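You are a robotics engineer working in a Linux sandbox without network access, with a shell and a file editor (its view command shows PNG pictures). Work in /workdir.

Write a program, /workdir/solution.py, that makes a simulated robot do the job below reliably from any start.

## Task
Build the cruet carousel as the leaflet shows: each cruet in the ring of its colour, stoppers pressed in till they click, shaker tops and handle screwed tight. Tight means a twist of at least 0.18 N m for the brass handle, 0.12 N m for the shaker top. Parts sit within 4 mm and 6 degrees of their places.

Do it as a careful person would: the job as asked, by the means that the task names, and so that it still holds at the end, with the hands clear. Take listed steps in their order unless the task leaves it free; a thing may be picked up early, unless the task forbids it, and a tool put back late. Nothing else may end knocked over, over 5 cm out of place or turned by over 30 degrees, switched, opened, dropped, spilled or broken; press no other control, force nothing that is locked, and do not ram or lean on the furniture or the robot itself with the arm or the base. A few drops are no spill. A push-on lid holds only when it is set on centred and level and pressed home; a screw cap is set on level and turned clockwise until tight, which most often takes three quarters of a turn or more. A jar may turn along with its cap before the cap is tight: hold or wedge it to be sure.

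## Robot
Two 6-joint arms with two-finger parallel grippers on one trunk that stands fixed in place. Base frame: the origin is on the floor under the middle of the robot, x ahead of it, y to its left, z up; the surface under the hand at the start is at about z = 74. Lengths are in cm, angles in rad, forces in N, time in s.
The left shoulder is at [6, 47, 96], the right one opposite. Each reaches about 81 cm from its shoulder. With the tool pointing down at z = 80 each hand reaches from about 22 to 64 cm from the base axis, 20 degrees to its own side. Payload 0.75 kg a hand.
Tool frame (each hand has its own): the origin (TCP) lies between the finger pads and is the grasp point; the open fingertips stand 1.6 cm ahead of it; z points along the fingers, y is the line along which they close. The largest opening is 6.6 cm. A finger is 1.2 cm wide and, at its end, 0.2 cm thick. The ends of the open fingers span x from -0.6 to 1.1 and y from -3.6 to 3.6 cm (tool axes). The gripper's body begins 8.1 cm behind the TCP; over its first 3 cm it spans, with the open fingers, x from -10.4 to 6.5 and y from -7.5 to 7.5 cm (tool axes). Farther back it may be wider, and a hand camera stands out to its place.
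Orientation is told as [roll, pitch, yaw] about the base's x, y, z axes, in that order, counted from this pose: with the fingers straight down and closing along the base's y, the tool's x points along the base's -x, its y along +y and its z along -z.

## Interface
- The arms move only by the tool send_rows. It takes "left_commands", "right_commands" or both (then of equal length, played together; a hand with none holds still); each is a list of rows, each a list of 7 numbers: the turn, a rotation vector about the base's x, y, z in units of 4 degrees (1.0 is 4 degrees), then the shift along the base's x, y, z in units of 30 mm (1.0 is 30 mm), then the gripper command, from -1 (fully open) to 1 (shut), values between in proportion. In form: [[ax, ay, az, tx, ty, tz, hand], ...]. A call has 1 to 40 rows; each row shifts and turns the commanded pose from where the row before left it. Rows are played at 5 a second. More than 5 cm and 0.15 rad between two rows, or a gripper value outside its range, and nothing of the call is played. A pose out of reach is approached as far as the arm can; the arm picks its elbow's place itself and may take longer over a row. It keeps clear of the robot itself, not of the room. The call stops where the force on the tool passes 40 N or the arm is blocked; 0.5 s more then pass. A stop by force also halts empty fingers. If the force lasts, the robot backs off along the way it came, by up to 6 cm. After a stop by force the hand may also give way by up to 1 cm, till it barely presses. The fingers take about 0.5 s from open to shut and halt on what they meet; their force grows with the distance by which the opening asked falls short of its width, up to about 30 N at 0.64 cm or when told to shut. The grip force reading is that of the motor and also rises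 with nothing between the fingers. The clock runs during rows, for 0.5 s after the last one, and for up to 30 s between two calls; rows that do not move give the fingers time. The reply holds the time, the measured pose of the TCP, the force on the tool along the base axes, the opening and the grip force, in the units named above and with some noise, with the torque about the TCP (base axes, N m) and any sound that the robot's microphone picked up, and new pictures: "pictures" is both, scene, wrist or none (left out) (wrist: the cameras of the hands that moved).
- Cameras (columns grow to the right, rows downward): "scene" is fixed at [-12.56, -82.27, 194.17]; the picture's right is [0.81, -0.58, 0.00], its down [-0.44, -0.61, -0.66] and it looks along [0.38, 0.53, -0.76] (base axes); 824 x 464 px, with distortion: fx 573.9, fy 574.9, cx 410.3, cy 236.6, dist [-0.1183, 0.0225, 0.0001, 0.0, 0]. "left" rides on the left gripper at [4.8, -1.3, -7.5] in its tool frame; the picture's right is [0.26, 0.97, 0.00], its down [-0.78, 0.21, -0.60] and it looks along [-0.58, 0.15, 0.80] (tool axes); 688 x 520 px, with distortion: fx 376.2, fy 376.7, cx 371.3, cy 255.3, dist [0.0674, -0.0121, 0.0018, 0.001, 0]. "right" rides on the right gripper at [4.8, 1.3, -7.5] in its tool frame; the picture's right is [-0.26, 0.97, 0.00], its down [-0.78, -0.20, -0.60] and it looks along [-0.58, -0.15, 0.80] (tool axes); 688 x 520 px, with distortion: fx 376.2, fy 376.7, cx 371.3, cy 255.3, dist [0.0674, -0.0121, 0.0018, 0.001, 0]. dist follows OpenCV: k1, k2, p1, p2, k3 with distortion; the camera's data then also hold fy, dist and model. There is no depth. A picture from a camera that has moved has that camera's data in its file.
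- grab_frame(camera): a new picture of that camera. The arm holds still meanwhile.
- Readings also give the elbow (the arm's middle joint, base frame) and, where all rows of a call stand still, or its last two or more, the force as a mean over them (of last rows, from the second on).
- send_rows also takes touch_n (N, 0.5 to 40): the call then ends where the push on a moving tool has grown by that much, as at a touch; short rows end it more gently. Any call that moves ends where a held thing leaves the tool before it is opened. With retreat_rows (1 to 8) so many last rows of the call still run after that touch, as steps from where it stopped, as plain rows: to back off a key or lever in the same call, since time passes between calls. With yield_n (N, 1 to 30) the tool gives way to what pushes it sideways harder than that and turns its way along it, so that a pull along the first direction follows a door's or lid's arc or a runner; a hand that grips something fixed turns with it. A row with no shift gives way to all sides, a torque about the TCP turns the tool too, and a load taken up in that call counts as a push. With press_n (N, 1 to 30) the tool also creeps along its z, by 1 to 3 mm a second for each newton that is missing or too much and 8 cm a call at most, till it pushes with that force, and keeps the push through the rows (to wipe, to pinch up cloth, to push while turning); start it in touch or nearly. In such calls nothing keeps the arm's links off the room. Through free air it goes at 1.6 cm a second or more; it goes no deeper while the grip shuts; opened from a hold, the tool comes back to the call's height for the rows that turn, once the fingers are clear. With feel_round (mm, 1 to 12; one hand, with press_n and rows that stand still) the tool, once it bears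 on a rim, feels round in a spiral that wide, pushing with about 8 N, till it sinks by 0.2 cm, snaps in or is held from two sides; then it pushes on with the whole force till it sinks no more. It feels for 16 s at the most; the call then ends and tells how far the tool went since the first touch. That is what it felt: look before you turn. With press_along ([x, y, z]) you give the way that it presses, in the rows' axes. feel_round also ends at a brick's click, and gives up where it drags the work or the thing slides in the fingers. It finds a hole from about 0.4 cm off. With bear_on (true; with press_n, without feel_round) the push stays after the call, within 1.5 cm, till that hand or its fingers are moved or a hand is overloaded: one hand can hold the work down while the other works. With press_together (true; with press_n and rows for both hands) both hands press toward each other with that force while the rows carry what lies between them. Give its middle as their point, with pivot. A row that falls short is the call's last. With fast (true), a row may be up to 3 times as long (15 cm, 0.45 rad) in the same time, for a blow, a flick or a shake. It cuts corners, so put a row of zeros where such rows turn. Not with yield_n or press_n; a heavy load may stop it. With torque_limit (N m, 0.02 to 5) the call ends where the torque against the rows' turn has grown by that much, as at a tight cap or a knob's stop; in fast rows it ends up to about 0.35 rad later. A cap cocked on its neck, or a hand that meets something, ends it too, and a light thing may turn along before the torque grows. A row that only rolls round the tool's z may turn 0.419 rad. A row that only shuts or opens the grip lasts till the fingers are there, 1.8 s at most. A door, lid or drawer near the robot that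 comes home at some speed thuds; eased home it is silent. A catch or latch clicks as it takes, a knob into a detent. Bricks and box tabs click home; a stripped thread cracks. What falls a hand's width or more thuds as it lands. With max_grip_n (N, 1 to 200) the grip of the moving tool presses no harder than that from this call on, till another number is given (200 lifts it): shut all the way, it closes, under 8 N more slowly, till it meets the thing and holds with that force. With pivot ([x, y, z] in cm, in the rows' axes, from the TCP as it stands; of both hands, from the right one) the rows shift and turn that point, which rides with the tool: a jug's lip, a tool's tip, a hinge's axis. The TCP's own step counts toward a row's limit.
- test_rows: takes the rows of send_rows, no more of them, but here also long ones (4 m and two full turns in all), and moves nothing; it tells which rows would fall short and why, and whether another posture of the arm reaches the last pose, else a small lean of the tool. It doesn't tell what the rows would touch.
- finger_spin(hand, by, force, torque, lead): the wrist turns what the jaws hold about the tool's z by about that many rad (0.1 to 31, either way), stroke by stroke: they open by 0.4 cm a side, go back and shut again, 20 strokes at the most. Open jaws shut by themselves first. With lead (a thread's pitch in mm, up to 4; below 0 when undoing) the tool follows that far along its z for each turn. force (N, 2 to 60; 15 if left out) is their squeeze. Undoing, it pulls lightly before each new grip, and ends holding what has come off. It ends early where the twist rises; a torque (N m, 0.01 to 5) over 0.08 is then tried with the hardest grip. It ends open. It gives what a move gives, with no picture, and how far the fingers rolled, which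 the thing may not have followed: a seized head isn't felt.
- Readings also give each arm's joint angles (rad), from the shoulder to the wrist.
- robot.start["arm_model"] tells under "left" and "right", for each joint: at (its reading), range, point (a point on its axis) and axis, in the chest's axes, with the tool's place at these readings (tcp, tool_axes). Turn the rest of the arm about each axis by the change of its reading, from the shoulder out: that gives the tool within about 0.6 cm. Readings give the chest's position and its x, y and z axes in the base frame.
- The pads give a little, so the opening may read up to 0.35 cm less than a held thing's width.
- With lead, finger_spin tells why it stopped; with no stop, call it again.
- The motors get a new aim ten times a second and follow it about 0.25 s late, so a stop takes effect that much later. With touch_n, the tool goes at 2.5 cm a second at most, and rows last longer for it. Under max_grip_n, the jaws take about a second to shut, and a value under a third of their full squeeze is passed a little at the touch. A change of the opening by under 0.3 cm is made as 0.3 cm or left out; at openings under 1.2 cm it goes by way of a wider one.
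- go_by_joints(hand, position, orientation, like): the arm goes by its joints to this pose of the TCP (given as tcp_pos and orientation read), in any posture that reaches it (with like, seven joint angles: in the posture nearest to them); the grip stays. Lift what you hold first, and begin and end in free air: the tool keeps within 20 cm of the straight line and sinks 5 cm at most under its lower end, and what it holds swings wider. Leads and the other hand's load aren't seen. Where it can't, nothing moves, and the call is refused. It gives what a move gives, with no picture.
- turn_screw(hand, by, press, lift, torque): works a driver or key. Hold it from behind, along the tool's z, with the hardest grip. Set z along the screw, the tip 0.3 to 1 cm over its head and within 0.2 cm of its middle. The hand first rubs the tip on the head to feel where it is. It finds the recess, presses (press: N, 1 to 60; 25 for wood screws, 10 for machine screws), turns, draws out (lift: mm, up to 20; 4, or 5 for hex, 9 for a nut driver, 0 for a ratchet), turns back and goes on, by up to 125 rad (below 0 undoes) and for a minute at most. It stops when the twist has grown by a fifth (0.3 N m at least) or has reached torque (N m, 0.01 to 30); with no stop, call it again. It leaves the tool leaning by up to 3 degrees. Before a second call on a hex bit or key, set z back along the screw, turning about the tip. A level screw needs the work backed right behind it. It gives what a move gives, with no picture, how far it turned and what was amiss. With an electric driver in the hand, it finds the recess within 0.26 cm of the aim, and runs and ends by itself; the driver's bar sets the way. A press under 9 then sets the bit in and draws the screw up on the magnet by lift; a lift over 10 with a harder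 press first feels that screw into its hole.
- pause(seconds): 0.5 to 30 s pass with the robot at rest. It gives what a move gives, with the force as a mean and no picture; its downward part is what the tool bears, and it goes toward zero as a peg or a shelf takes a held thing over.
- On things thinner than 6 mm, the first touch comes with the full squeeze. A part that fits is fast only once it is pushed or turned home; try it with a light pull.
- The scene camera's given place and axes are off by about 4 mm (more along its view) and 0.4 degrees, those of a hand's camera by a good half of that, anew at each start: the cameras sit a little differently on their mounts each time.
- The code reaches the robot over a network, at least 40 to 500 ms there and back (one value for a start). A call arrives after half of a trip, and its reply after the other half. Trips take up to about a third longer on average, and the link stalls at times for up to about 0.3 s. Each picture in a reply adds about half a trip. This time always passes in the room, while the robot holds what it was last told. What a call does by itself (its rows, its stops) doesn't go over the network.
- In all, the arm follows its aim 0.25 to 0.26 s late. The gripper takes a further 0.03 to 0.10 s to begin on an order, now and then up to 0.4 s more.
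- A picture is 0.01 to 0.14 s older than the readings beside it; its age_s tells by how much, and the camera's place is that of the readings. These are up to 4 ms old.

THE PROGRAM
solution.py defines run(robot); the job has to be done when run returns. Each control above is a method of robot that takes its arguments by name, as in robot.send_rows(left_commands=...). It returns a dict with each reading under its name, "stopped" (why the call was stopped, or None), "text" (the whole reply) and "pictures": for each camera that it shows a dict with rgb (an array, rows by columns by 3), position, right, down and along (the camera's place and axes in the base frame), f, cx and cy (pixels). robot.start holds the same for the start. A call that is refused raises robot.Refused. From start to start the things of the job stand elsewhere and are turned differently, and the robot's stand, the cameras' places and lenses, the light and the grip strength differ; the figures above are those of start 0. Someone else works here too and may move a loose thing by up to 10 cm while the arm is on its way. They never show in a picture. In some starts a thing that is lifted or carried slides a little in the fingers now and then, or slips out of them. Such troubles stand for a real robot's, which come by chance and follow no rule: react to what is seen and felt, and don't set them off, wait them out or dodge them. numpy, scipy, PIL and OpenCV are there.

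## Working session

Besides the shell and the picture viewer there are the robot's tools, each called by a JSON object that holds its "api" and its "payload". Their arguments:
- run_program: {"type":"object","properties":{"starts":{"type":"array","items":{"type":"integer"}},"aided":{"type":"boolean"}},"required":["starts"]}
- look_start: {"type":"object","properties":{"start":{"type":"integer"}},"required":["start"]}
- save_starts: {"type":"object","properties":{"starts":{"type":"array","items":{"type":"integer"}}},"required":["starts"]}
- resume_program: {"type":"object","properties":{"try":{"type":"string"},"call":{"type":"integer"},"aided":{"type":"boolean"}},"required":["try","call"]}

Start 0 reads:
t: 0.0
left_tcp_pos: [33.06, 12.16, 98.19]
left_orientation: [0.012, 0.01, -0.004]
left_wrist_force: [0.1, -0.2, -0.2]
left_ft_torque: [0.03, 0.0, 0.0]
left_grip_width: 6.61
left_finger_force: 0.0
left_joint angles: [0.909, 0.311, 0.0, 1.414, 0.0, 1.435, 0.906]
left_elbow: [15.1, 35.3, 122.79]
right_tcp_pos: [35.95, -21.22, 106.52]
right_orientation: [-0.007, 0.011, 0.004]
right_wrist_force: [-0.7, -0.5, 0.6]
right_ft_torque: [0.02, -0.03, -0.01]
right_grip_width: 6.61
right_finger_force: 0.0
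right_joint angles: [0.71, 0.131, 0.0, 1.389, 0.002, 1.635, 0.705]
right_elbow: [13.41, -40.61, 124.99]
chest position: [-0.0, 0.0, 95.99]
chest axes: [[1.0, 0.0004, 0.0], [-0.0004, 1.0, 0.0], [0.0, 0.0, 1.0]]
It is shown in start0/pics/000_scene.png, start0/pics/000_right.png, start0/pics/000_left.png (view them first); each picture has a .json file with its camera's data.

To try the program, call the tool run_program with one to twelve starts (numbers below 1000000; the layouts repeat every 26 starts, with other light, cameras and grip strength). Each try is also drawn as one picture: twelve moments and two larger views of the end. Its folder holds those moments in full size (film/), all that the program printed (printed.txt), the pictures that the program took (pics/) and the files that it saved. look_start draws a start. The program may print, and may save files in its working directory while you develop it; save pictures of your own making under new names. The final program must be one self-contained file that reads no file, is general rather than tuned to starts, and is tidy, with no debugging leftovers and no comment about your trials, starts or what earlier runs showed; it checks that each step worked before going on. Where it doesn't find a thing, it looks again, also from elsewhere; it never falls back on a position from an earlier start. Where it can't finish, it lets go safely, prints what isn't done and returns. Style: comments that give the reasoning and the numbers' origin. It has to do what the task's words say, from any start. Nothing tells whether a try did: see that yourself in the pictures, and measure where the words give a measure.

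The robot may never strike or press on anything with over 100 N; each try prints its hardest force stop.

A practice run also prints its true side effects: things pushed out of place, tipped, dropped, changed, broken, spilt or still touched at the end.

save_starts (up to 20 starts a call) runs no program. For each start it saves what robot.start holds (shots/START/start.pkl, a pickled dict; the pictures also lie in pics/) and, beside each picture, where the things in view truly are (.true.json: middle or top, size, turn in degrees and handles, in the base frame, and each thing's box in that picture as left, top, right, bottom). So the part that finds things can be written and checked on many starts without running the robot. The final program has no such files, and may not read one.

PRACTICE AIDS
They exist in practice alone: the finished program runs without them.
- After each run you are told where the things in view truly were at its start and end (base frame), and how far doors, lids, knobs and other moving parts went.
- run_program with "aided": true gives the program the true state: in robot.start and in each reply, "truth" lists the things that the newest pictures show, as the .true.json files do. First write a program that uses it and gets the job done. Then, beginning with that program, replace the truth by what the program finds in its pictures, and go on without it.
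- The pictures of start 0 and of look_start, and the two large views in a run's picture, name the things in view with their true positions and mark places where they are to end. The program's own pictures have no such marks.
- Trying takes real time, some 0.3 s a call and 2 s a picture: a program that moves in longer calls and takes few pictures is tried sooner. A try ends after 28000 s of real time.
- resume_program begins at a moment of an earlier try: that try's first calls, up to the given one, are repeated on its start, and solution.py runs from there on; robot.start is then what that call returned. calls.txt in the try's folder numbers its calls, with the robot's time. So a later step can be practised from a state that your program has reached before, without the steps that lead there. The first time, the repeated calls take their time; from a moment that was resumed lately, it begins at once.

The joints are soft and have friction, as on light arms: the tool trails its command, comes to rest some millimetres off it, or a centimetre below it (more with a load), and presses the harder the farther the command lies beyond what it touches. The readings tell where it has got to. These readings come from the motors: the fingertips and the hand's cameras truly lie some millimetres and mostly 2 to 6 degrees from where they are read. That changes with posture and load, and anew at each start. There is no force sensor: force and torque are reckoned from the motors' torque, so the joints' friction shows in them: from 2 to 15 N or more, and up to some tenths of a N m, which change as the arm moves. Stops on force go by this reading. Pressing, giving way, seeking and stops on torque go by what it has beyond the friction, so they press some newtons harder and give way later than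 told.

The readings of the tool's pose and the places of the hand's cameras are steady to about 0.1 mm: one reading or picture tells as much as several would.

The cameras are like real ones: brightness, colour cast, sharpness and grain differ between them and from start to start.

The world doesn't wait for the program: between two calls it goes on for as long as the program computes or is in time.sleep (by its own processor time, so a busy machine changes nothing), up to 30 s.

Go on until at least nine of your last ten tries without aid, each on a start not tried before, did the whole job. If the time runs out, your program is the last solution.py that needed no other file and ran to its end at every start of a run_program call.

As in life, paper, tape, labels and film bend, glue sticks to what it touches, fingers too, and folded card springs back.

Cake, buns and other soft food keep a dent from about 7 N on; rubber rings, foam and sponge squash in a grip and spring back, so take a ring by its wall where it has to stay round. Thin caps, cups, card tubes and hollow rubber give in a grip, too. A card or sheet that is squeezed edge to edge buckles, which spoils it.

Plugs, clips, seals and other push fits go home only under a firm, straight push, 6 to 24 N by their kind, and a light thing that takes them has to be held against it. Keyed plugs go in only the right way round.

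```bash
cd /workdir; ls -laR . | head -50; cat start0/pics/*.json; nproc; free -g; python3 -c "import cv2, scipy, numpy; print(cv2.__version__, scipy.__version__, numpy.__version__)"
```

```text
.:
total 16
drwxr-xr-x  4 agent agent 4096 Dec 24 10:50 .
drwxr-xr-x 22 root  root  4096 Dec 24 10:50 ..
drwxr-xr-x  2 agent agent 4096 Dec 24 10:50 pics
drwxr-xr-x  3 agent agent 4096 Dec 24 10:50 start0

./pics:
total 8
drwxr-xr-x 2 agent agent 4096 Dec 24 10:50 .
drwxr-xr-x 4 agent agent 4096 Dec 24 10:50 ..

./start0:
total 12
drwxr-xr-x 3 agent agent 4096 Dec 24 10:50 .
drwxr-xr-x 4 agent agent 4096 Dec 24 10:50 ..
drwxr-xr-x 2 agent agent 4096 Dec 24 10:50 pics

./start0/pics:
total 1492
drwxr-xr-x 2 agent agent   4096 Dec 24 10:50 .
drwxr-xr-x 3 agent agent   4096 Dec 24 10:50 ..
-rw-r--r-- 1 agent agent    273 Jan  1  1970 000_left.json
-rw-r--r-- 1 agent agent 421760 Jan  1  1970 000_left.png
-rw-r--r-- 1 agent agent    273 Jan  1  1970 000_right.json
-rw-r--r-- 1 agent agent 534464 Jan  1  1970 000_right.png
-rw-r--r-- 1 agent agent    272 Jan  1  1970 000_scene.json
-rw-r--r-- 1 agent agent 547720 Jan  1  1970 000_scene.png
{"position": [28.41, 10.81, 105.79], "right": [-0.2532, 0.9673, 0.0157], "down": [0.7828, 0.1953, 0.5908], "along": [0.5684, 0.1618, -0.8066], "f": 376.2, "cx": 371.3, "cy": 255.3, "fy": 376.7, "dist": [0.0674, -0.0121, 0.0018, 0.001, 0], "model": "radial", "age_s": 0.054}{"position": [31.32, -19.9, 113.98], "right": [0.2515, 0.9678, -0.0099], "down": [0.783, -0.1974, 0.5899], "along": [0.569, -0.1561, -0.8074], "f": 376.2, "cx": 371.3, "cy": 255.3, "fy": 376.7, "dist": [0.0674, -0.0121, 0.0018, 0.001, 0], "model": "radial", "age_s": 0.024}{"position": [-12.56, -82.27, 194.17], "right": [0.8125, -0.5829, 0.0], "down": [-0.4401, -0.6134, -0.6558], "along":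 [0.3823, 0.5328, -0.755], "f": 573.9, "cx": 410.3, "cy": 236.6, "fy": 574.9, "dist": [-0.1183, 0.0225, 0.0001, 0.0, 0], "model": "radial", "age_s": 0.112}2
               total        used        free      shared  buff/cache   available
Mem:               3           0           3           0           0           3
Swap:              0           0           0
4.12.0 1.16.1 2.3.5
```

View /workdir/start0/pics/000_scene.png

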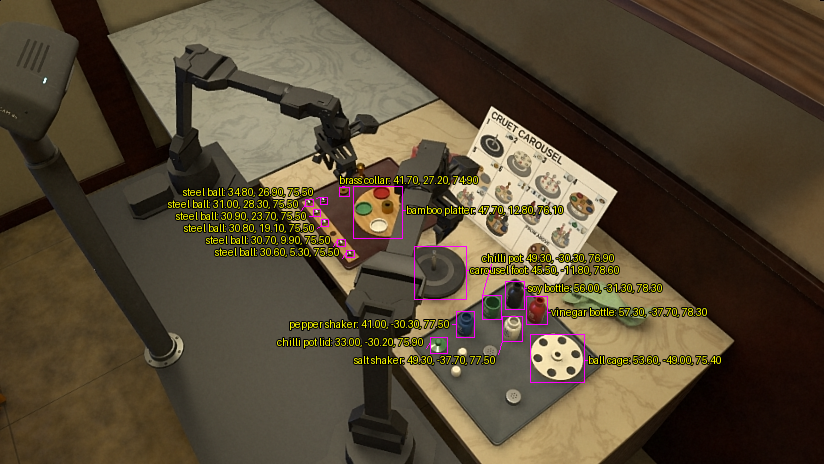

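View /workdir/start0/pics/000_right.png

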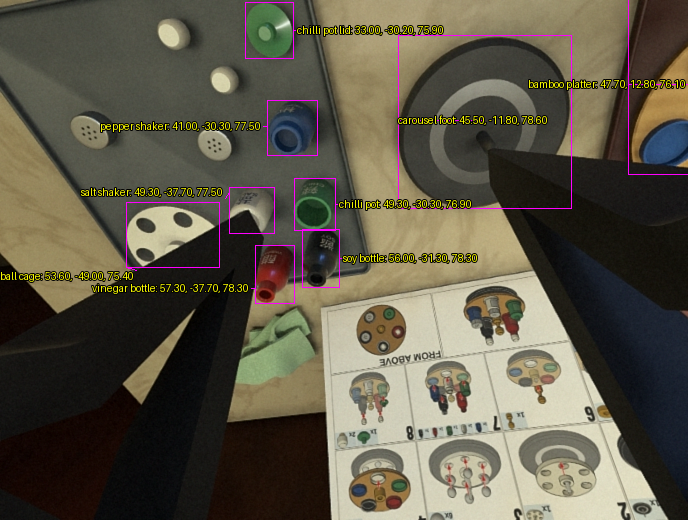

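View /workdir/start0/pics/000_left.png

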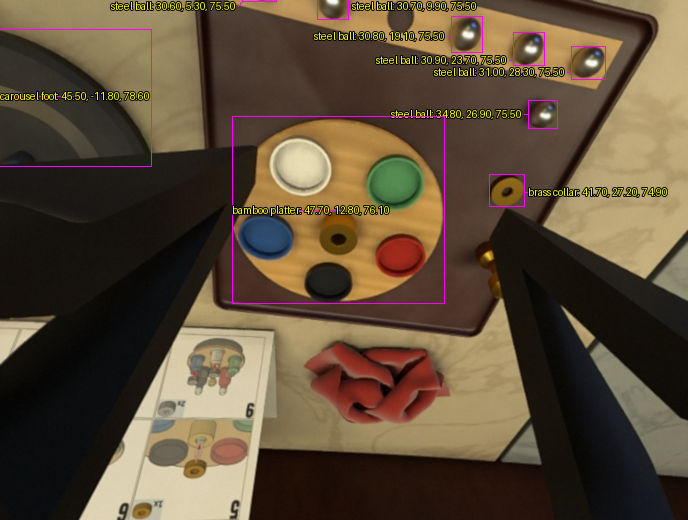

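{"api": "save_starts", "payload": {"starts": [0,1,2,3,4,5,6,7,8,9,10,11,12]}}

```text
shots/0: start.pkl, pics/000_scene.true.json, pics/000_right.true.json, pics/000_left.true.json
shots/1: start.pkl, pics/000_scene.true.json, pics/000_right.true.json, pics/000_left.true.json
shots/2: start.pkl, pics/000_scene.true.json, pics/000_right.true.json, pics/000_left.true.json
shots/3: start.pkl, pics/000_scene.true.json, pics/000_right.true.json, pics/000_left.true.json
shots/4: start.pkl, pics/000_scene.true.json, pics/000_right.true.json, pics/000_left.true.json
shots/5: start.pkl, pics/000_scene.true.json, pics/000_right.true.json, pics/000_left.true.json
shots/6: start.pkl, pics/000_scene.true.json, pics/000_right.true.json, pics/000_left.true.json
shots/7: start.pkl, pics/000_scene.true.json, pics/000_right.true.json, pics/000_left.true.json
shots/8: start.pkl, pics/000_scene.true.json, pics/000_right.true.json, pics/000_left.true.json
shots/9: start.pkl, pics/000_scene.true.json, pics/000_right.true.json, pics/000_left.true.json
shots/10: start.pkl, pics/000_scene.true.json, pics/000_right.true.json, pics/000_left.true.json
shots/11: start.pkl, pics/000_scene.true.json, pics/000_right.true.json, pics/000_left.true.json
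shots/12: start.pkl, pics/000_scene.true.json, pics/000_right.true.json, pics/000_left.true.json
```

{"api": "look_start", "payload": {"start": 1}}

```text
t: 0.0
left_tcp_pos: [30.91, 17.25, 107.32]
left_orientation: [0.014, 0.008, 0.0]
left_wrist_force: [0.2, -0.3, -0.3]
left_ft_torque: [0.01, 0.02, -0.02]
left_grip_width: 6.6
left_finger_force: 0.1
left_joint angles: [0.874, 0.11, 0.0, 1.389, 0.0, 1.658, 0.873]
left_elbow: [11.89, 39.88, 125.21]
right_tcp_pos: [33.26, -11.74, 102.97]
right_orientation: [-0.012, 0.011, 0.005]
right_wrist_force: [-0.6, -0.6, 0.0]
right_ft_torque: [0.03, -0.04, -0.01]
right_grip_width: 6.6
right_finger_force: 0.1
right_joint angles: [0.913, 0.312, 0.0, 1.251, 0.0, 1.595, 0.908]
right_elbow: [15.1, -35.2, 122.69]
chest position: [0.0, -0.02, 95.99]
chest axes: [[1.0, 0.0004, 0.0], [-0.0004, 1.0, 0.0], [0.0, 0.0, 1.0]]
pictures: runs/002_start1/pics/000_scene.png, runs/002_start1/pics/000_right.png, runs/002_start1/pics/000_left.png
```

```bash
cd /workdir; ls -R shots/0 runs; cat shots/0/pics/000_scene.true.json; python3 -c "
import pickle
d=pickle.load(open('shots/0/start.pkl','rb'))
for k,v in d.items():
    if k=='pictures':
        for c,p in v.items():
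            print(c,{kk:(vv if kk!='rgb' else vv.shape) for kk,vv in p.items()})
    else: print(k,':',v)
"
```

```text
runs:
002_start1

runs/002_start1:
pics

runs/002_start1/pics:
000_left.json
000_left.png
000_right.json
000_right.png
000_scene.json
000_scene.png

shots/0:
pics
start.pkl

shots/0/pics:
000_left.json
000_left.png
000_left.true.json
000_right.json
000_right.png
000_right.true.json
000_scene.json
000_scene.png
000_scene.true.json
{"time_s": 0.0, "things": [{"name": "carousel foot", "centre": [45.5, -11.8, 78.6], "size": [17.0, 17.0, 9.2], "yaw": 74.0, "tilt": 0, "foot_top_z": [74.0, 83.1], "box": [414, 246, 466, 299]}, {"name": "ball cage", "centre": [53.6, -49.0, 75.4], "size": [12.2, 12.0, 1.9], "yaw": -90.0, "tilt": 0, "foot_top_z": [74.5, 76.4], "box": [530, 334, 584, 382]}, {"name": "steel ball", "centre": [31.0, 28.3, 75.5], "size": [2.0, 2.0, 2.0], "yaw": -91.0, "tilt": 0, "foot_top_z": [74.5, 76.5], "box": [305, 199, 313, 206]}, {"name": "steel ball", "centre": [30.9, 23.7, 75.5], "size": [2.0, 2.0, 2.0], "yaw": -91.0, "tilt": 0, "foot_top_z": [74.5, 76.5], "box": [313, 209, 320, 216]}, {"name": "steel ball", "centre": [30.8, 19.1, 75.5], "size": [2.0, 2.0, 2.0], "yaw": -91.0, "tilt": 0, "foot_top_z": [74.5, 76.5], "box": [321, 219, 328, 226]}, {"name": "steel ball", "centre": [34.8, 26.9, 75.5], "size": [2.0, 2.0, 2.0], "yaw": -64.0, "tilt": 0, "foot_top_z": [74.5, 76.5], "box": [320, 197, 327, 204]}, {"name": "steel ball", "centre": [30.7, 9.9, 75.5], "size": [2.0, 2.0, 2.0], "yaw": -91.0, "tilt": 0, "foot_top_z": [74.5, 76.5], "box": [337, 239, 345, 246]}, {"name": "steel ball", "centre": [30.6, 5.3, 75.5], "size": [2.0, 2.0, 2.0], "yaw": -91.0, "tilt": 0, "foot_top_z": [74.5, 76.5], "box": [346, 250, 354, 257]}, {"name": "bamboo platter", "centre":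 [47.7, 12.8, 76.1], "size": [19.6, 19.6, 3.2], "yaw": -91.0, "tilt": 0, "foot_top_z": [74.5, 77.7], "box": [353, 186, 402, 238]}, {"name": "brass collar", "centre": [41.7, 27.2, 74.9], "size": [2.8, 2.8, 0.8], "yaw": -39.0, "tilt": 0, "foot_top_z": [74.5, 75.3], "box": [339, 187, 349, 196]}, {"name": "soy bottle", "centre": [56.0, -31.3, 78.3], "size": [4.0, 4.0, 7.6], "yaw": -126.0, "tilt": 0, "foot_top_z": [74.5, 82.1], "box": [505, 281, 524, 309]}, {"name": "vinegar bottle", "centre": [57.3, -37.7, 78.3], "size": [4.0, 4.0, 7.6], "yaw": -90.0, "tilt": 0, "foot_top_z": [74.5, 82.1], "box": [526, 296, 547, 324]}, {"name": "chilli pot", "centre": [49.3, -30.3, 76.9], "size": [4.0, 4.0, 4.8], "yaw": -90.0, "tilt": 0, "foot_top_z": [74.5, 79.3], "box": [482, 295, 501, 319]}, {"name": "chilli pot lid", "centre": [33.0, -30.2, 75.9], "size": [4.0, 4.0, 2.8], "yaw": -89.0, "tilt": 0, "foot_top_z": [74.5, 77.3], "box": [430, 337, 447, 353]}, {"name": "salt shaker", "centre": [49.3, -37.7, 77.5], "size": [4.0, 4.0, 6.0], "yaw": -90.0, "tilt": 0, "foot_top_z": [74.5, 80.5], "box": [502, 316, 522, 341]}, {"name": "pepper shaker", "centre": [41.0, -30.3, 77.5], "size": [4.0, 4.0, 6.0], "yaw": -90.0, "tilt": 0, "foot_top_z": [74.5, 80.5], "box": [456, 311, 474, 337]}]}stopped : None
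text : t: 0.0
left_tcp_pos: [33.06, 12.16, 98.19]
left_orientation: [0.012, 0.01, -0.004]
left_wrist_force: [0.1, -0.2, -0.2]
left_ft_torque: [0.03, 0.0, 0.0]
left_grip_width: 6.61
left_finger_force: 0.0
left_joint angles: [0.909, 0.311, 0.0, 1.414, 0.0, 1.435, 0.906]
left_elbow: [15.1, 35.3, 122.79]
right_tcp_pos: [35.95, -21.22, 106.52]
right_orientation: [-0.007, 0.011, 0.004]
right_wrist_force: [-0.7, -0.5, 0.6]
right_ft_torque: [0.02, -0.03, -0.01]
right_grip_width: 6.61
right_finger_force: 0.0
right_joint angles: [0.71, 0.131, 0.0, 1.389, 0.002, 1.635, 0.705]
right_elbow: [13.41, -40.61, 124.99]
chest position: [-0.0, 0.0, 95.99]
chest axes: [[1.0, 0.0004, 0.0], [-0.0004, 1.0, 0.0], [0.0, 0.0, 1.0]]
t : 0.0
left_tcp_pos : [33.06, 12.16, 98.19]
left_orientation : [0.012, 0.01, -0.004]
left_wrist_force : [0.1, -0.2, -0.2]
left_ft_torque : [0.03, 0.0, 0.0]
left_grip_width : 6.61
left_finger_force : 0.0
left_joint angles : [0.909, 0.311, 0.0, 1.414, 0.0, 1.435, 0.906]
left_elbow : [15.1, 35.3, 122.79]
right_tcp_pos : [35.95, -21.22, 106.52]
right_orientation : [-0.007, 0.011, 0.004]
right_wrist_force : [-0.7, -0.5, 0.6]
right_ft_torque : [0.02, -0.03, -0.01]
right_grip_width : 6.61
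right_finger_force : 0.0
right_joint angles : [0.71, 0.131, 0.0, 1.389, 0.002, 1.635, 0.705]
right_elbow : [13.41, -40.61, 124.99]
chest position : [-0.0, 0.0, 95.99]
chest axes : [[1.0, 0.0004, 0.0], [-0.0004, 1.0, 0.0], [0.0, 0.0, 1.0]]
scene {'position': array([-12.56, -82.27, 194.17]), 'right': array([ 0.8125, -0.5829,  0.    ]), 'down': array([-0.4401, -0.6134, -0.6558]), 'along': array([ 0.3823,  0.5328, -0.755 ]), 'f': 573.9, 'cx': 410.3, 'cy': 236.6, 'fy': 574.9, 'dist': array([-1.183e-01,  2.250e-02,  1.000e-04,  0.000e+00,  0.000e+00]), 'model': 'radial', 'age_s': 0.112, 'rgb': (464, 824, 3)}
right {'position': array([ 31.32, -19.9 , 113.98]), 'right': array([ 0.2515,  0.9678, -0.0099]), 'down': array([ 0.783 , -0.1974,  0.5899]), 'along': array([ 0.569 , -0.1561, -0.8074]), 'f': 376.2, 'cx': 371.3, 'cy': 255.3, 'fy': 376.7, 'dist': array([ 0.0674, -0.0121,  0.0018,  0.001 ,  0.    ]), 'model': 'radial', 'age_s': 0.024, 'rgb': (520, 688, 3)}
left {'position': array([ 28.41,  10.81, 105.79]), 'right': array([-0.2532,  0.9673,  0.0157]), 'down': array([0.7828, 0.1953, 0.5908]), 'along': array([ 0.5684,  0.1618, -0.8066]), 'f': 376.2, 'cx': 371.3, 'cy': 255.3, 'fy': 376.7, 'dist': array([ 0.0674, -0.0121,  0.0018,  0.001 ,  0.    ]), 'model': 'radial', 'age_s': 0.054, 'rgb': (520, 688, 3)}
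arm_model : {'left': {'at': [0.91019, 0.31015, 0.0, 1.41441, 0.0007, 1.43414, 0.90565], 'range': [[-3.05433, 3.05433], [-1.81514, 1.22173], [0.0, 0.0], [0.03491, 3.10669], [-3.05433, 3.05433], [-1.8326, 2.19911], [-3.05433, 3.05433]], 'point': [[6.0, 47.0, -4.81], [6.0, 47.0, 0.0], [6.0, 47.0, 0.0], [15.1, 35.29, 26.75], [27.23, 19.69, 23.69], [33.29, 11.88, 22.16], [33.17, 12.02, 11.68]], 'axis': [[0.0, 0.0, -1.0], [0.7896, 0.6136, 0.0], [0.0, 0.0, 0.0], [0.7896, 0.6136, 0.0], [-0.6064, 0.7803, 0.1532], [0.7896, 0.6137, -0.0006], [0.011, -0.0131, 0.9999]], 'slides': [False, False, False, False, False, False, False], 'tcp': [33.08, 12.14, 2.18], 'tool_axes': [[-0.9999, 0.0035, 0.0102], [0.0037, 0.9999, 0.0131], [-0.0102, 0.0131, -0.9999]]}, 'right': {'at': [0.70948, 0.13003, 0.0, 1.38946, 0.00122, 1.6352, 0.70494], 'range': [[-3.05433, 3.05433], [-1.81514, 1.22173], [0.0, 0.0], [0.03491, 3.10669], [-3.05433, 3.05433], [-1.8326, 2.19911], [-3.05433, 3.05433]], 'point': [[6.0, -47.0, -4.8], [6.0, -47.0, 0.0], [6.0, -47.0, 0.0], [13.43, -40.62, 28.97], [28.58, -27.61, 30.0], [36.16, -21.1, 30.51], [36.05, -21.18, 20.04]], 'axis': [[0.0, 0.0, 1.0], [-0.6515, 0.7587, 0.0], [0.0, 0.0, 0.0], [-0.6515, 0.7587, 0.0], [0.7577, 0.6506, 0.0512], [-0.6515, 0.7586, 0.0013], [-0.0107, -0.0076, -0.9999]], 'slides': [False, False, False, False, False, False, False], 'tcp': [35.95, -21.25, 10.54], 'tool_axes': [[-0.9999, -0.0039, 0.01], [-0.004, 1.0, -0.0075], [-0.01, -0.0076, -0.9999]]}}
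```

View /workdir/runs/002_start1/pics/000_scene.png

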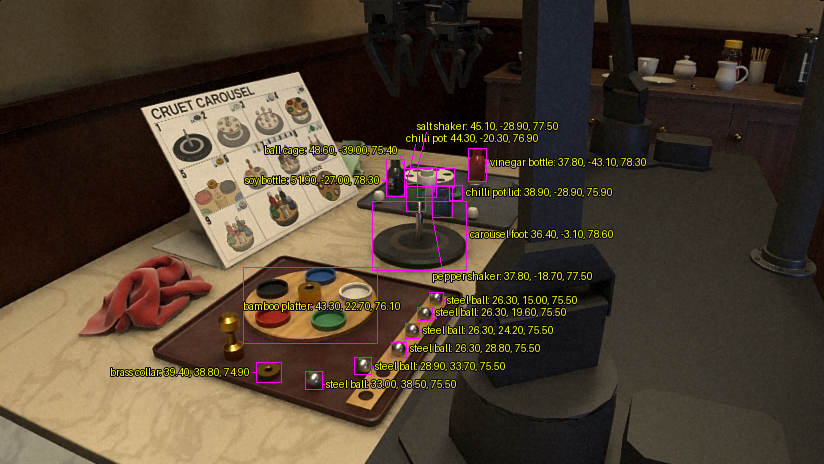

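{"api": "save_starts", "payload": {"starts": [13,14,15,16,17,18,19,20,21,22,23,24,25]}}

```text
shots/13: start.pkl, pics/000_scene.true.json, pics/000_right.true.json, pics/000_left.true.json
shots/14: start.pkl, pics/000_scene.true.json, pics/000_right.true.json, pics/000_left.true.json
shots/15: start.pkl, pics/000_scene.true.json, pics/000_right.true.json, pics/000_left.true.json
shots/16: start.pkl, pics/000_scene.true.json, pics/000_right.true.json, pics/000_left.true.json
shots/17: start.pkl, pics/000_scene.true.json, pics/000_right.true.json, pics/000_left.true.json
shots/18: start.pkl, pics/000_scene.true.json, pics/000_right.true.json, pics/000_left.true.json
shots/19: start.pkl, pics/000_scene.true.json, pics/000_right.true.json, pics/000_left.true.json
shots/20: start.pkl, pics/000_scene.true.json, pics/000_right.true.json, pics/000_left.true.json
shots/21: start.pkl, pics/000_scene.true.json, pics/000_right.true.json, pics/000_left.true.json
shots/22: start.pkl, pics/000_scene.true.json, pics/000_right.true.json, pics/000_left.true.json
shots/23: start.pkl, pics/000_scene.true.json, pics/000_right.true.json, pics/000_left.true.json
shots/24: start.pkl, pics/000_scene.true.json, pics/000_right.true.json, pics/000_left.true.json
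shots/25: start.pkl, pics/000_scene.true.json, pics/000_right.true.json, pics/000_left.true.json
```

```bash
cd /workdir; mkdir -p dev v; cat > dev/mont.py <<'E'
import cv2, numpy as np, sys
def mont(imgs, cols, scale=1.0):
    imgs=[cv2.resize(i,None,fx=scale,fy=scale,interpolation=cv2.INTER_AREA if scale<1 else cv2.INTER_CUBIC) for i in imgs]
    h=max(i.shape[0] for i in imgs); w=max(i.shape[1] for i in imgs)
    rows=(len(imgs)+cols-1)//cols
    out=np.zeros((rows*h,cols*w,3),np.uint8)
    for k,i in enumerate(imgs):
        r,c=divmod(k,cols); out[r*h:r*h+i.shape[0],c*w:c*w+i.shape[1]]=i
    return out
if __name__=='__main__':
    out=sys.argv[1]; cols=int(sys.argv[2]); sc=float(sys.argv[3])
    imgs=[]
    for f in sys.argv[4:]:
        i=cv2.imread(f); cv2.putText(i,f[-40:],(5,20),0,0.6,(0,255,255),2); imgs.append(i)
    cv2.imwrite(out,mont(imgs,cols,sc))
E
python3 dev/mont.py v/a.png 3 0.75 shots/{0,1,2,3,4,5,6,7,8,9,10,11}/pics/000_scene.png
python3 - <<'E'
import pickle,numpy as np
np.set_printoptions(precision=2,suppress=True,linewidth=200)
for s in range(13):
    d=pickle.load(open(f'shots/{s}/start.pkl','rb'))
    p=d['pictures']
    print(s,p['scene']['position'],p['scene']['f'],p['scene']['rgb'].shape,p['left']['rgb'].shape,p['left']['f'],p['left']['cx'],p['left']['cy'],p['right']['f'],d['left_tcp_pos'],d['right_tcp_pos'],d['chest position'], d['arm_model']['left']['point'][1])
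E
```

```text
0 [-12.56 -82.27 194.17] 573.9 (464, 824, 3) (520, 688, 3) 376.2 371.3 255.3 376.2 [33.06, 12.16, 98.19] [35.95, -21.22, 106.52] [-0.0, 0.0, 95.99] [6.0, 47.0, 0.0]
1 [  0.5   84.71 119.1 ] 573.9 (464, 824, 3) (520, 688, 3) 376.2 371.3 255.3 376.2 [30.91, 17.25, 107.32] [33.26, -11.74, 102.97] [0.0, -0.02, 95.99] [6.0, 47.0, 0.0]
2 [ 14.09  75.17 130.02] 557.0 (464, 824, 3) (520, 688, 3) 376.2 371.3 255.3 376.2 [31.9, 15.33, 106.67] [32.5, -13.59, 102.87] [0.0, -0.02, 96.01] [6.0, 47.0, 0.0]
3 [ 26.7   32.35 184.65] 573.9 (464, 824, 3) (520, 688, 3) 376.2 371.3 255.3 376.2 [36.95, 26.22, 103.52] [28.44, -4.82, 107.08] [0.02, 0.01, 95.97] [6.0, 47.0, 0.0]
4 [ 36.18  62.38 158.4 ] 488.8 (464, 824, 3) (520, 688, 3) 376.2 371.3 255.3 376.2 [27.07, 10.06, 106.28] [31.74, -15.49, 106.91] [-0.01, -0.01, 96.0] [6.0, 47.0, 0.0]
5 [ 23.82  28.25 184.01] 561.3 (464, 824, 3) (520, 688, 3) 376.2 371.3 255.3 376.2 [36.91, 19.28, 98.1] [32.97, -12.49, 101.37] [-0.01, 0.0, 96.0] [6.0, 47.0, 0.0]
6 [  1.41 -86.81 138.6 ] 555.6 (464, 824, 3) (520, 688, 3) 376.2 371.3 255.3 376.2 [33.48, 11.07, 98.07] [30.2, -18.36, 107.58] [0.02, -0.0, 96.0] [6.0, 47.0, 0.0]
7 [  2.61 -49.6  163.78] 574.8 (464, 824, 3) (520, 688, 3) 376.2 371.3 255.3 376.2 [35.69, 21.66, 106.49] [33.97, -9.41, 102.93] [0.02, 0.01, 96.01] [6.0, 47.0, 0.0]
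8 [ 13.61 -94.44 108.01] 573.9 (464, 824, 3) (520, 688, 3) 376.2 371.3 255.3 376.2 [31.2, 16.66, 108.36] [33.68, -10.42, 104.3] [-0.01, -0.01, 96.01] [6.0, 47.0, 0.0]
9 [ 23.1  52.8 163.7] 497.8 (464, 824, 3) (520, 688, 3) 376.2 371.3 255.3 376.2 [33.56, 10.92, 98.22] [32.28, -14.3, 104.91] [0.0, -0.01, 96.01] [6.0, 47.0, 0.0]
10 [ 26.63  63.78 169.83] 477.3 (464, 824, 3) (520, 688, 3) 376.2 371.3 255.3 376.2 [38.38, 26.68, 100.76] [34.42, -7.32, 98.13] [0.01, -0.0, 96.0] [6.0, 47.0, 0.0]
11 [ 12.87  82.55 142.57] 512.5 (464, 824, 3) (520, 688, 3) 376.2 371.3 255.3 376.2 [38.51, 34.47, 110.94] [28.54, -4.22, 103.89] [0.0, -0.01, 96.0] [6.0, 47.0, 0.0]
12 [ 29.66  85.3  112.46] 535.1 (464, 824, 3) (520, 688, 3) 376.2 371.3 255.3 376.2 [33.49, 11.14, 100.37] [38.32, -16.37, 98.19] [-0.01, -0.02, 96.01] [6.0, 47.0, 0.0]
```

View /workdir/v/a.png

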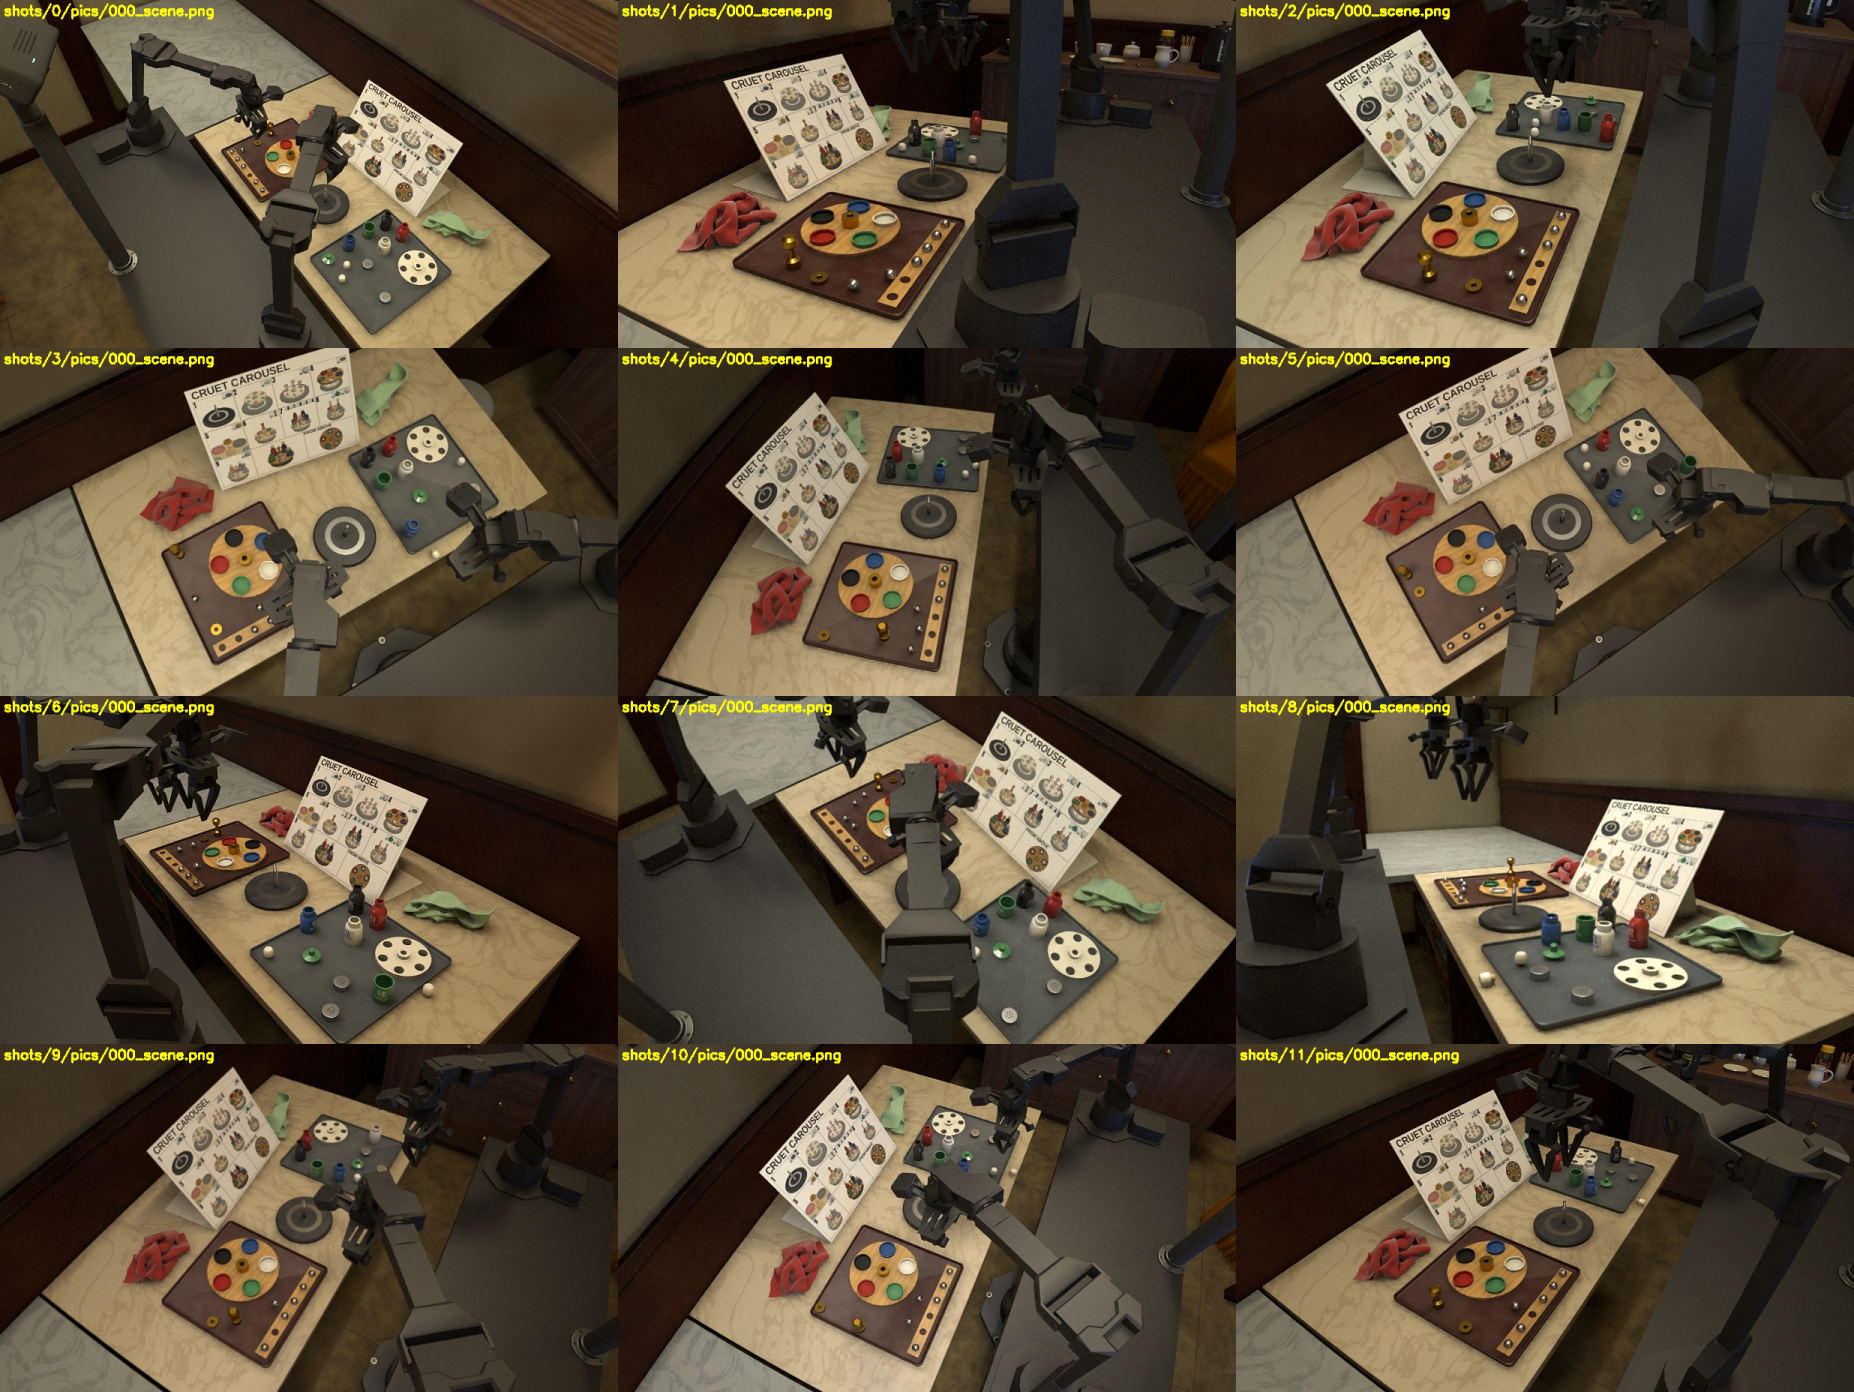

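```bash
cd /workdir; python3 - <<'E'
import json,collections,numpy as np
np.set_printoptions(precision=1,suppress=True,linewidth=220)
allt={}
for s in range(26):
    T={}
    for c in ['scene','left','right']:
        for t in json.load(open(f'shots/{s}/pics/000_{c}.true.json'))['things']:
            T[(t['name'],tuple(t['centre']))]=t
    allt[s]=list(T.values())
names=collections.defaultdict(list)
for s,T in allt.items():
    for t in T: names[t['name']].append((s,t))
for n,L in names.items():
    P=np.array([t['centre'] for s,t in L])
    print(n,len(L),'min',P.min(0),'max',P.max(0),'sizes',set(tuple(t['size']) for s,t in L),'tilts',set(t['tilt'] for s,t in L), set(k for s,t in L for k in t))
for s,T in allt.items():
    f=[t for t in T if t['name']=='carousel foot']
    if not f: print(s,'nofoot'); continue
    f=np.array(f[0]['centre'])
    print(s,f,' '.join(f"{t['name'].split()[0][:4]}{t['name'].split()[-1][:2]}({t['centre'][0]:.0f},{t['centre'][1]:.0f},{t['foot_top_z'][0]:.1f})" for t in T if t['name'] not in('carousel foot','steel ball')))
E
```

```text
carousel foot 26 min [ 36.4 -12.6  78.6] max [59.   8.5 78.6] sizes {(17.0, 17.0, 9.2)} tilts {0} {'box', 'foot_top_z', 'yaw', 'tilt', 'size', 'centre', 'name'}
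ball cage 26 min [ 48.6 -49.   75.4] max [ 68.6 -28.1  75.4] sizes {(12.2, 12.0, 1.9)} tilts {0} {'box', 'foot_top_z', 'yaw', 'tilt', 'size', 'centre', 'name'}
steel ball 156 min [26.3  4.9 75.5] max [55.6 48.8 75.5] sizes {(2.0, 2.0, 2.0)} tilts {0, 127} {'box', 'foot_top_z', 'yaw', 'tilt', 'size', 'centre', 'name'}
bamboo platter 26 min [43.3 12.7 76.1] max [63.3 34.2 76.1] sizes {(19.6, 19.6, 3.2)} tilts {0} {'box', 'foot_top_z', 'yaw', 'tilt', 'size', 'centre', 'name'}
brass collar 26 min [39.  27.2 74.9] max [66.6 49.4 74.9] sizes {(2.8, 2.8, 0.8)} tilts {0} {'foot_top_z', 'yaw', 'tilt', 'size', 'centre', 'name'}
soy bottle 26 min [ 51.9 -33.9  78.3] max [71.6 -9.4 78.3] sizes {(4.0, 4.0, 7.6)} tilts {0} {'box', 'foot_top_z', 'yaw', 'tilt', 'size', 'centre', 'name'}
vinegar bottle 26 min [ 29.2 -43.1  78.3] max [ 72.3 -16.8  78.3] sizes {(4.0, 4.0, 7.6)} tilts {0} {'box', 'foot_top_z', 'yaw', 'tilt', 'size', 'centre', 'name'}
chilli pot 26 min [ 36.4 -53.6  76.9] max [63.  -9.4 76.9] sizes {(4.0, 4.0, 4.8)} tilts {0} {'box', 'foot_top_z', 'yaw', 'tilt', 'size', 'centre', 'name'}
chilli pot lid 26 min [ 33.  -49.5  75.9] max [ 55.8 -16.9  75.9] sizes {(4.0, 4.0, 2.8)} tilts {0} {'box', 'foot_top_z', 'yaw', 'tilt', 'size', 'centre', 'name'}
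salt shaker 26 min [ 33.2 -53.1  77.5] max [ 59.3 -16.8  77.5] sizes {(4.0, 4.0, 6.0)} tilts {0} {'box', 'foot_top_z', 'yaw', 'tilt', 'size', 'centre', 'name'}
pepper shaker 26 min [ 36.8 -30.3  77.5] max [56.  -9.4 77.5] sizes {(4.0, 4.0, 6.0)} tilts {0} {'box', 'foot_top_z', 'yaw', 'tilt', 'size', 'centre', 'name'}
0 [ 45.5 -11.8  78.6] ballca(54,-49,74.5) bambpl(48,13,74.5) brasco(42,27,74.5) soybo(56,-31,74.5) vinebo(57,-38,74.5) chilpo(49,-30,74.5) chilli(33,-30,74.5) saltsh(49,-38,74.5) peppsh(41,-30,74.5)
1 [36.4 -3.1 78.6] ballca(49,-39,74.5) bambpl(43,23,74.5) brasco(39,39,74.5) soybo(52,-27,74.5) vinebo(38,-43,74.5) chilpo(44,-20,74.5) chilli(39,-29,74.5) saltsh(45,-29,74.5) peppsh(38,-19,74.5)
2 [44.5 -7.8 78.6] ballca(53,-44,74.5) bambpl(48,18,74.5) brasco(40,32,74.5) soybo(56,-25,74.5) vinebo(29,-27,74.5) chilpo(36,-31,74.5) chilli(39,-49,74.5) saltsh(48,-32,74.5) peppsh(42,-30,74.5)
3 [51.4  6.6 78.6] ballca(64,-29,74.5) bambpl(58,33,74.5) brasco(46,47,74.5) soybo(67,-10,74.5) vinebo(67,-18,74.5) chilpo(59,-10,74.5) chilli(51,-18,74.5) saltsh(59,-18,74.5) peppsh(44,-9,74.5)
4 [49.3 -8.3 78.6] ballca(62,-44,74.5) bambpl(58,18,74.5) brasco(67,34,74.5) soybo(65,-24,74.5) vinebo(65,-32,74.5) chilpo(58,-24,74.5) chilli(49,-32,74.5) saltsh(58,-32,74.5) peppsh(49,-25,74.5)
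5 [53.8  1.1 78.6] ballca(64,-34,74.5) bambpl(58,28,74.5) brasco(58,43,74.5) soybo(58,-15,74.5) vinebo(67,-23,74.5) chilpo(48,-39,74.5) chilli(44,-18,74.5) saltsh(58,-23,74.5) peppsh(51,-15,74.5)
6 [ 51.7 -10.5  78.6] ballca(59,-49,74.5) bambpl(52,13,74.5) brasco(50,28,74.5) soybo(62,-30,74.5) vinebo(62,-38,74.5) chilpo(47,-54,74.5) chilli(43,-36,74.5) saltsh(54,-38,74.5) peppsh(49,-28,74.5)
7 [43.7  2.1 78.6] ballca(59,-34,74.5) bambpl(53,28,74.5) brasco(62,43,74.5) soybo(60,-16,74.5) vinebo(64,-22,74.5) chilpo(54,-15,74.5) chilli(46,-23,74.5) saltsh(57,-24,74.5) peppsh(46,-15,74.5)
8 [45.2 -2.3 78.6] ballca(56,-40,74.5) bambpl(53,23,74.5) brasco(51,36,74.5) soybo(60,-18,74.5) vinebo(62,-28,74.5) chilpo(54,-20,74.5) chilli(45,-26,74.5) saltsh(54,-28,74.5) peppsh(47,-20,74.5)
9 [57.4 -5.2 78.6] ballca(69,-44,74.5) bambpl(63,18,74.5) brasco(61,34,74.5) soybo(72,-27,74.5) vinebo(72,-33,74.5) chilpo(63,-23,74.5) chilli(53,-34,74.5) saltsh(53,-48,74.5) peppsh(56,-25,74.5)
10 [50.2  7.5 78.6] ballca(59,-29,74.5) bambpl(53,33,74.5) brasco(64,49,74.5) soybo(62,-10,74.5) vinebo(62,-18,74.5) chilpo(54,-10,74.5) chilli(47,-17,74.5) saltsh(54,-18,74.5) peppsh(46,-10,74.5)
11 [50.4  8.1 78.6] ballca(64,-29,74.5) bambpl(58,33,74.5) brasco(52,49,74.5) soybo(52,-34,74.5) vinebo(67,-18,74.5) chilpo(57,-13,74.5) chilli(49,-18,74.5) saltsh(56,-19,74.5) peppsh(51,-10,74.5)
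12 [51.7 -9.6 78.6] ballca(56,-45,74.5) bambpl(53,18,74.5) brasco(48,31,74.5) soybo(60,-25,74.5) vinebo(60,-32,74.5) chilpo(38,-50,74.5) chilli(48,-31,74.5) saltsh(53,-24,74.5) peppsh(46,-25,74.5)
13 [46.1 -3.2 78.6] ballca(54,-39,74.5) bambpl(47,23,74.5) brasco(39,39,74.5) soybo(56,-21,74.5) vinebo(57,-28,74.5) chilpo(48,-27,74.5) chilli(41,-28,74.5) saltsh(33,-43,74.5) peppsh(37,-19,74.5)
14 [51.8 -8.  78.6] ballca(62,-45,74.5) bambpl(58,18,74.5) brasco(53,32,74.5) soybo(66,-26,74.5) vinebo(67,-33,74.5) chilpo(59,-25,74.5) chilli(56,-32,74.5) saltsh(41,-49,74.5) peppsh(48,-24,74.5)
15 [50.5 -1.1 78.6] ballca(59,-39,74.5) bambpl(53,23,74.5) brasco(51,38,74.5) soybo(61,-21,74.5) vinebo(62,-28,74.5) chilpo(54,-20,74.5) chilli(45,-27,74.5) saltsh(54,-28,74.5) peppsh(46,-20,74.5)
16 [46.7 -7.1 78.6] ballca(59,-44,74.5) bambpl(53,18,74.5) brasco(45,32,74.5) soybo(60,-23,74.5) vinebo(53,-24,74.5) chilpo(37,-48,74.5) chilli(48,-33,74.5) saltsh(58,-34,74.5) peppsh(45,-24,74.5)
17 [47.9  2.7 78.6] ballca(54,-34,74.5) bambpl(48,28,74.5) brasco(40,44,74.5) soybo(57,-15,74.5) vinebo(57,-23,74.5) chilpo(49,-15,74.5) chilli(41,-23,74.5) saltsh(49,-23,74.5) peppsh(41,-15,74.5)
18 [43.4  8.5 78.6] ballca(54,-29,74.5) bambpl(48,33,74.5) brasco(51,49,74.5) soybo(57,-10,74.5) vinebo(57,-18,74.5) chilpo(49,-10,74.5) chilli(41,-18,74.5) saltsh(49,-18,74.5) peppsh(43,-10,74.5)
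19 [59.  -5.  78.6] ballca(59,-40,74.5) bambpl(58,23,74.5) brasco(53,39,74.5) soybo(66,-20,74.5) vinebo(66,-27,74.5) chilpo(58,-20,74.5) chilli(50,-28,74.5) saltsh(58,-28,74.5) peppsh(52,-20,74.5)
20 [ 53.3 -12.6  78.6] ballca(54,-48,74.5) bambpl(53,13,74.5) brasco(56,29,74.5) soybo(62,-30,74.5) vinebo(54,-36,74.5) chilpo(51,-29,74.5) chilli(47,-35,74.5) saltsh(44,-53,74.5) peppsh(43,-29,74.5)
21 [43.9  8.  78.6] ballca(58,-28,74.5) bambpl(49,34,74.5) brasco(48,48,74.5) soybo(61,-9,74.5) vinebo(61,-17,74.5) chilpo(53,-9,74.5) chilli(45,-17,74.5) saltsh(53,-17,74.5) peppsh(45,-10,74.5)
22 [46.2  0.4 78.6] ballca(54,-34,74.5) bambpl(47,29,74.5) brasco(41,44,74.5) soybo(57,-15,74.5) vinebo(32,-39,74.5) chilpo(50,-15,74.5) chilli(41,-23,74.5) saltsh(48,-22,74.5) peppsh(39,-14,74.5)
23 [46.1 -7.8 78.6] ballca(59,-44,74.5) bambpl(53,18,74.5) brasco(45,32,74.5) soybo(63,-24,74.5) vinebo(62,-33,74.5) chilpo(53,-25,74.5) chilli(40,-50,74.5) saltsh(54,-33,74.5) peppsh(46,-25,74.5)
24 [38.5  2.1 78.6] ballca(54,-34,74.5) bambpl(48,28,74.5) brasco(44,44,74.5) soybo(57,-16,74.5) vinebo(56,-24,74.5) chilpo(49,-15,74.5) chilli(41,-23,74.5) saltsh(49,-23,74.5) peppsh(43,-14,74.5)
25 [ 48.5 -10.   78.6] ballca(59,-44,74.5) bambpl(53,18,74.5) brasco(60,32,74.5) soybo(62,-25,74.5) vinebo(39,-31,74.5) chilpo(45,-29,74.5) chilli(48,-48,74.5) saltsh(54,-33,74.5) peppsh(44,-24,74.5)
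```

```bash
cd /workdir; python3 dev/mont.py v/a.png 4 0.7 shots/{0,1,2,3,4,5}/pics/000_{left,right}.png; python3 - <<'E'
import cv2
i=cv2.imread('shots/3/pics/000_scene.png')[0:200,235:490]
j=cv2.imread('shots/1/pics/000_scene.png')[60:280,135:375]
import numpy as np
i=cv2.resize(i,None,fx=4,fy=4,interpolation=cv2.INTER_CUBIC);j=cv2.resize(j,None,fx=4,fy=4,interpolation=cv2.INTER_CUBIC)
import sys; sys.path.insert(0,'dev'); from mont import mont
cv2.imwrite('v/b.png',mont([i,j],2))
E
```

```text
(no output)
```

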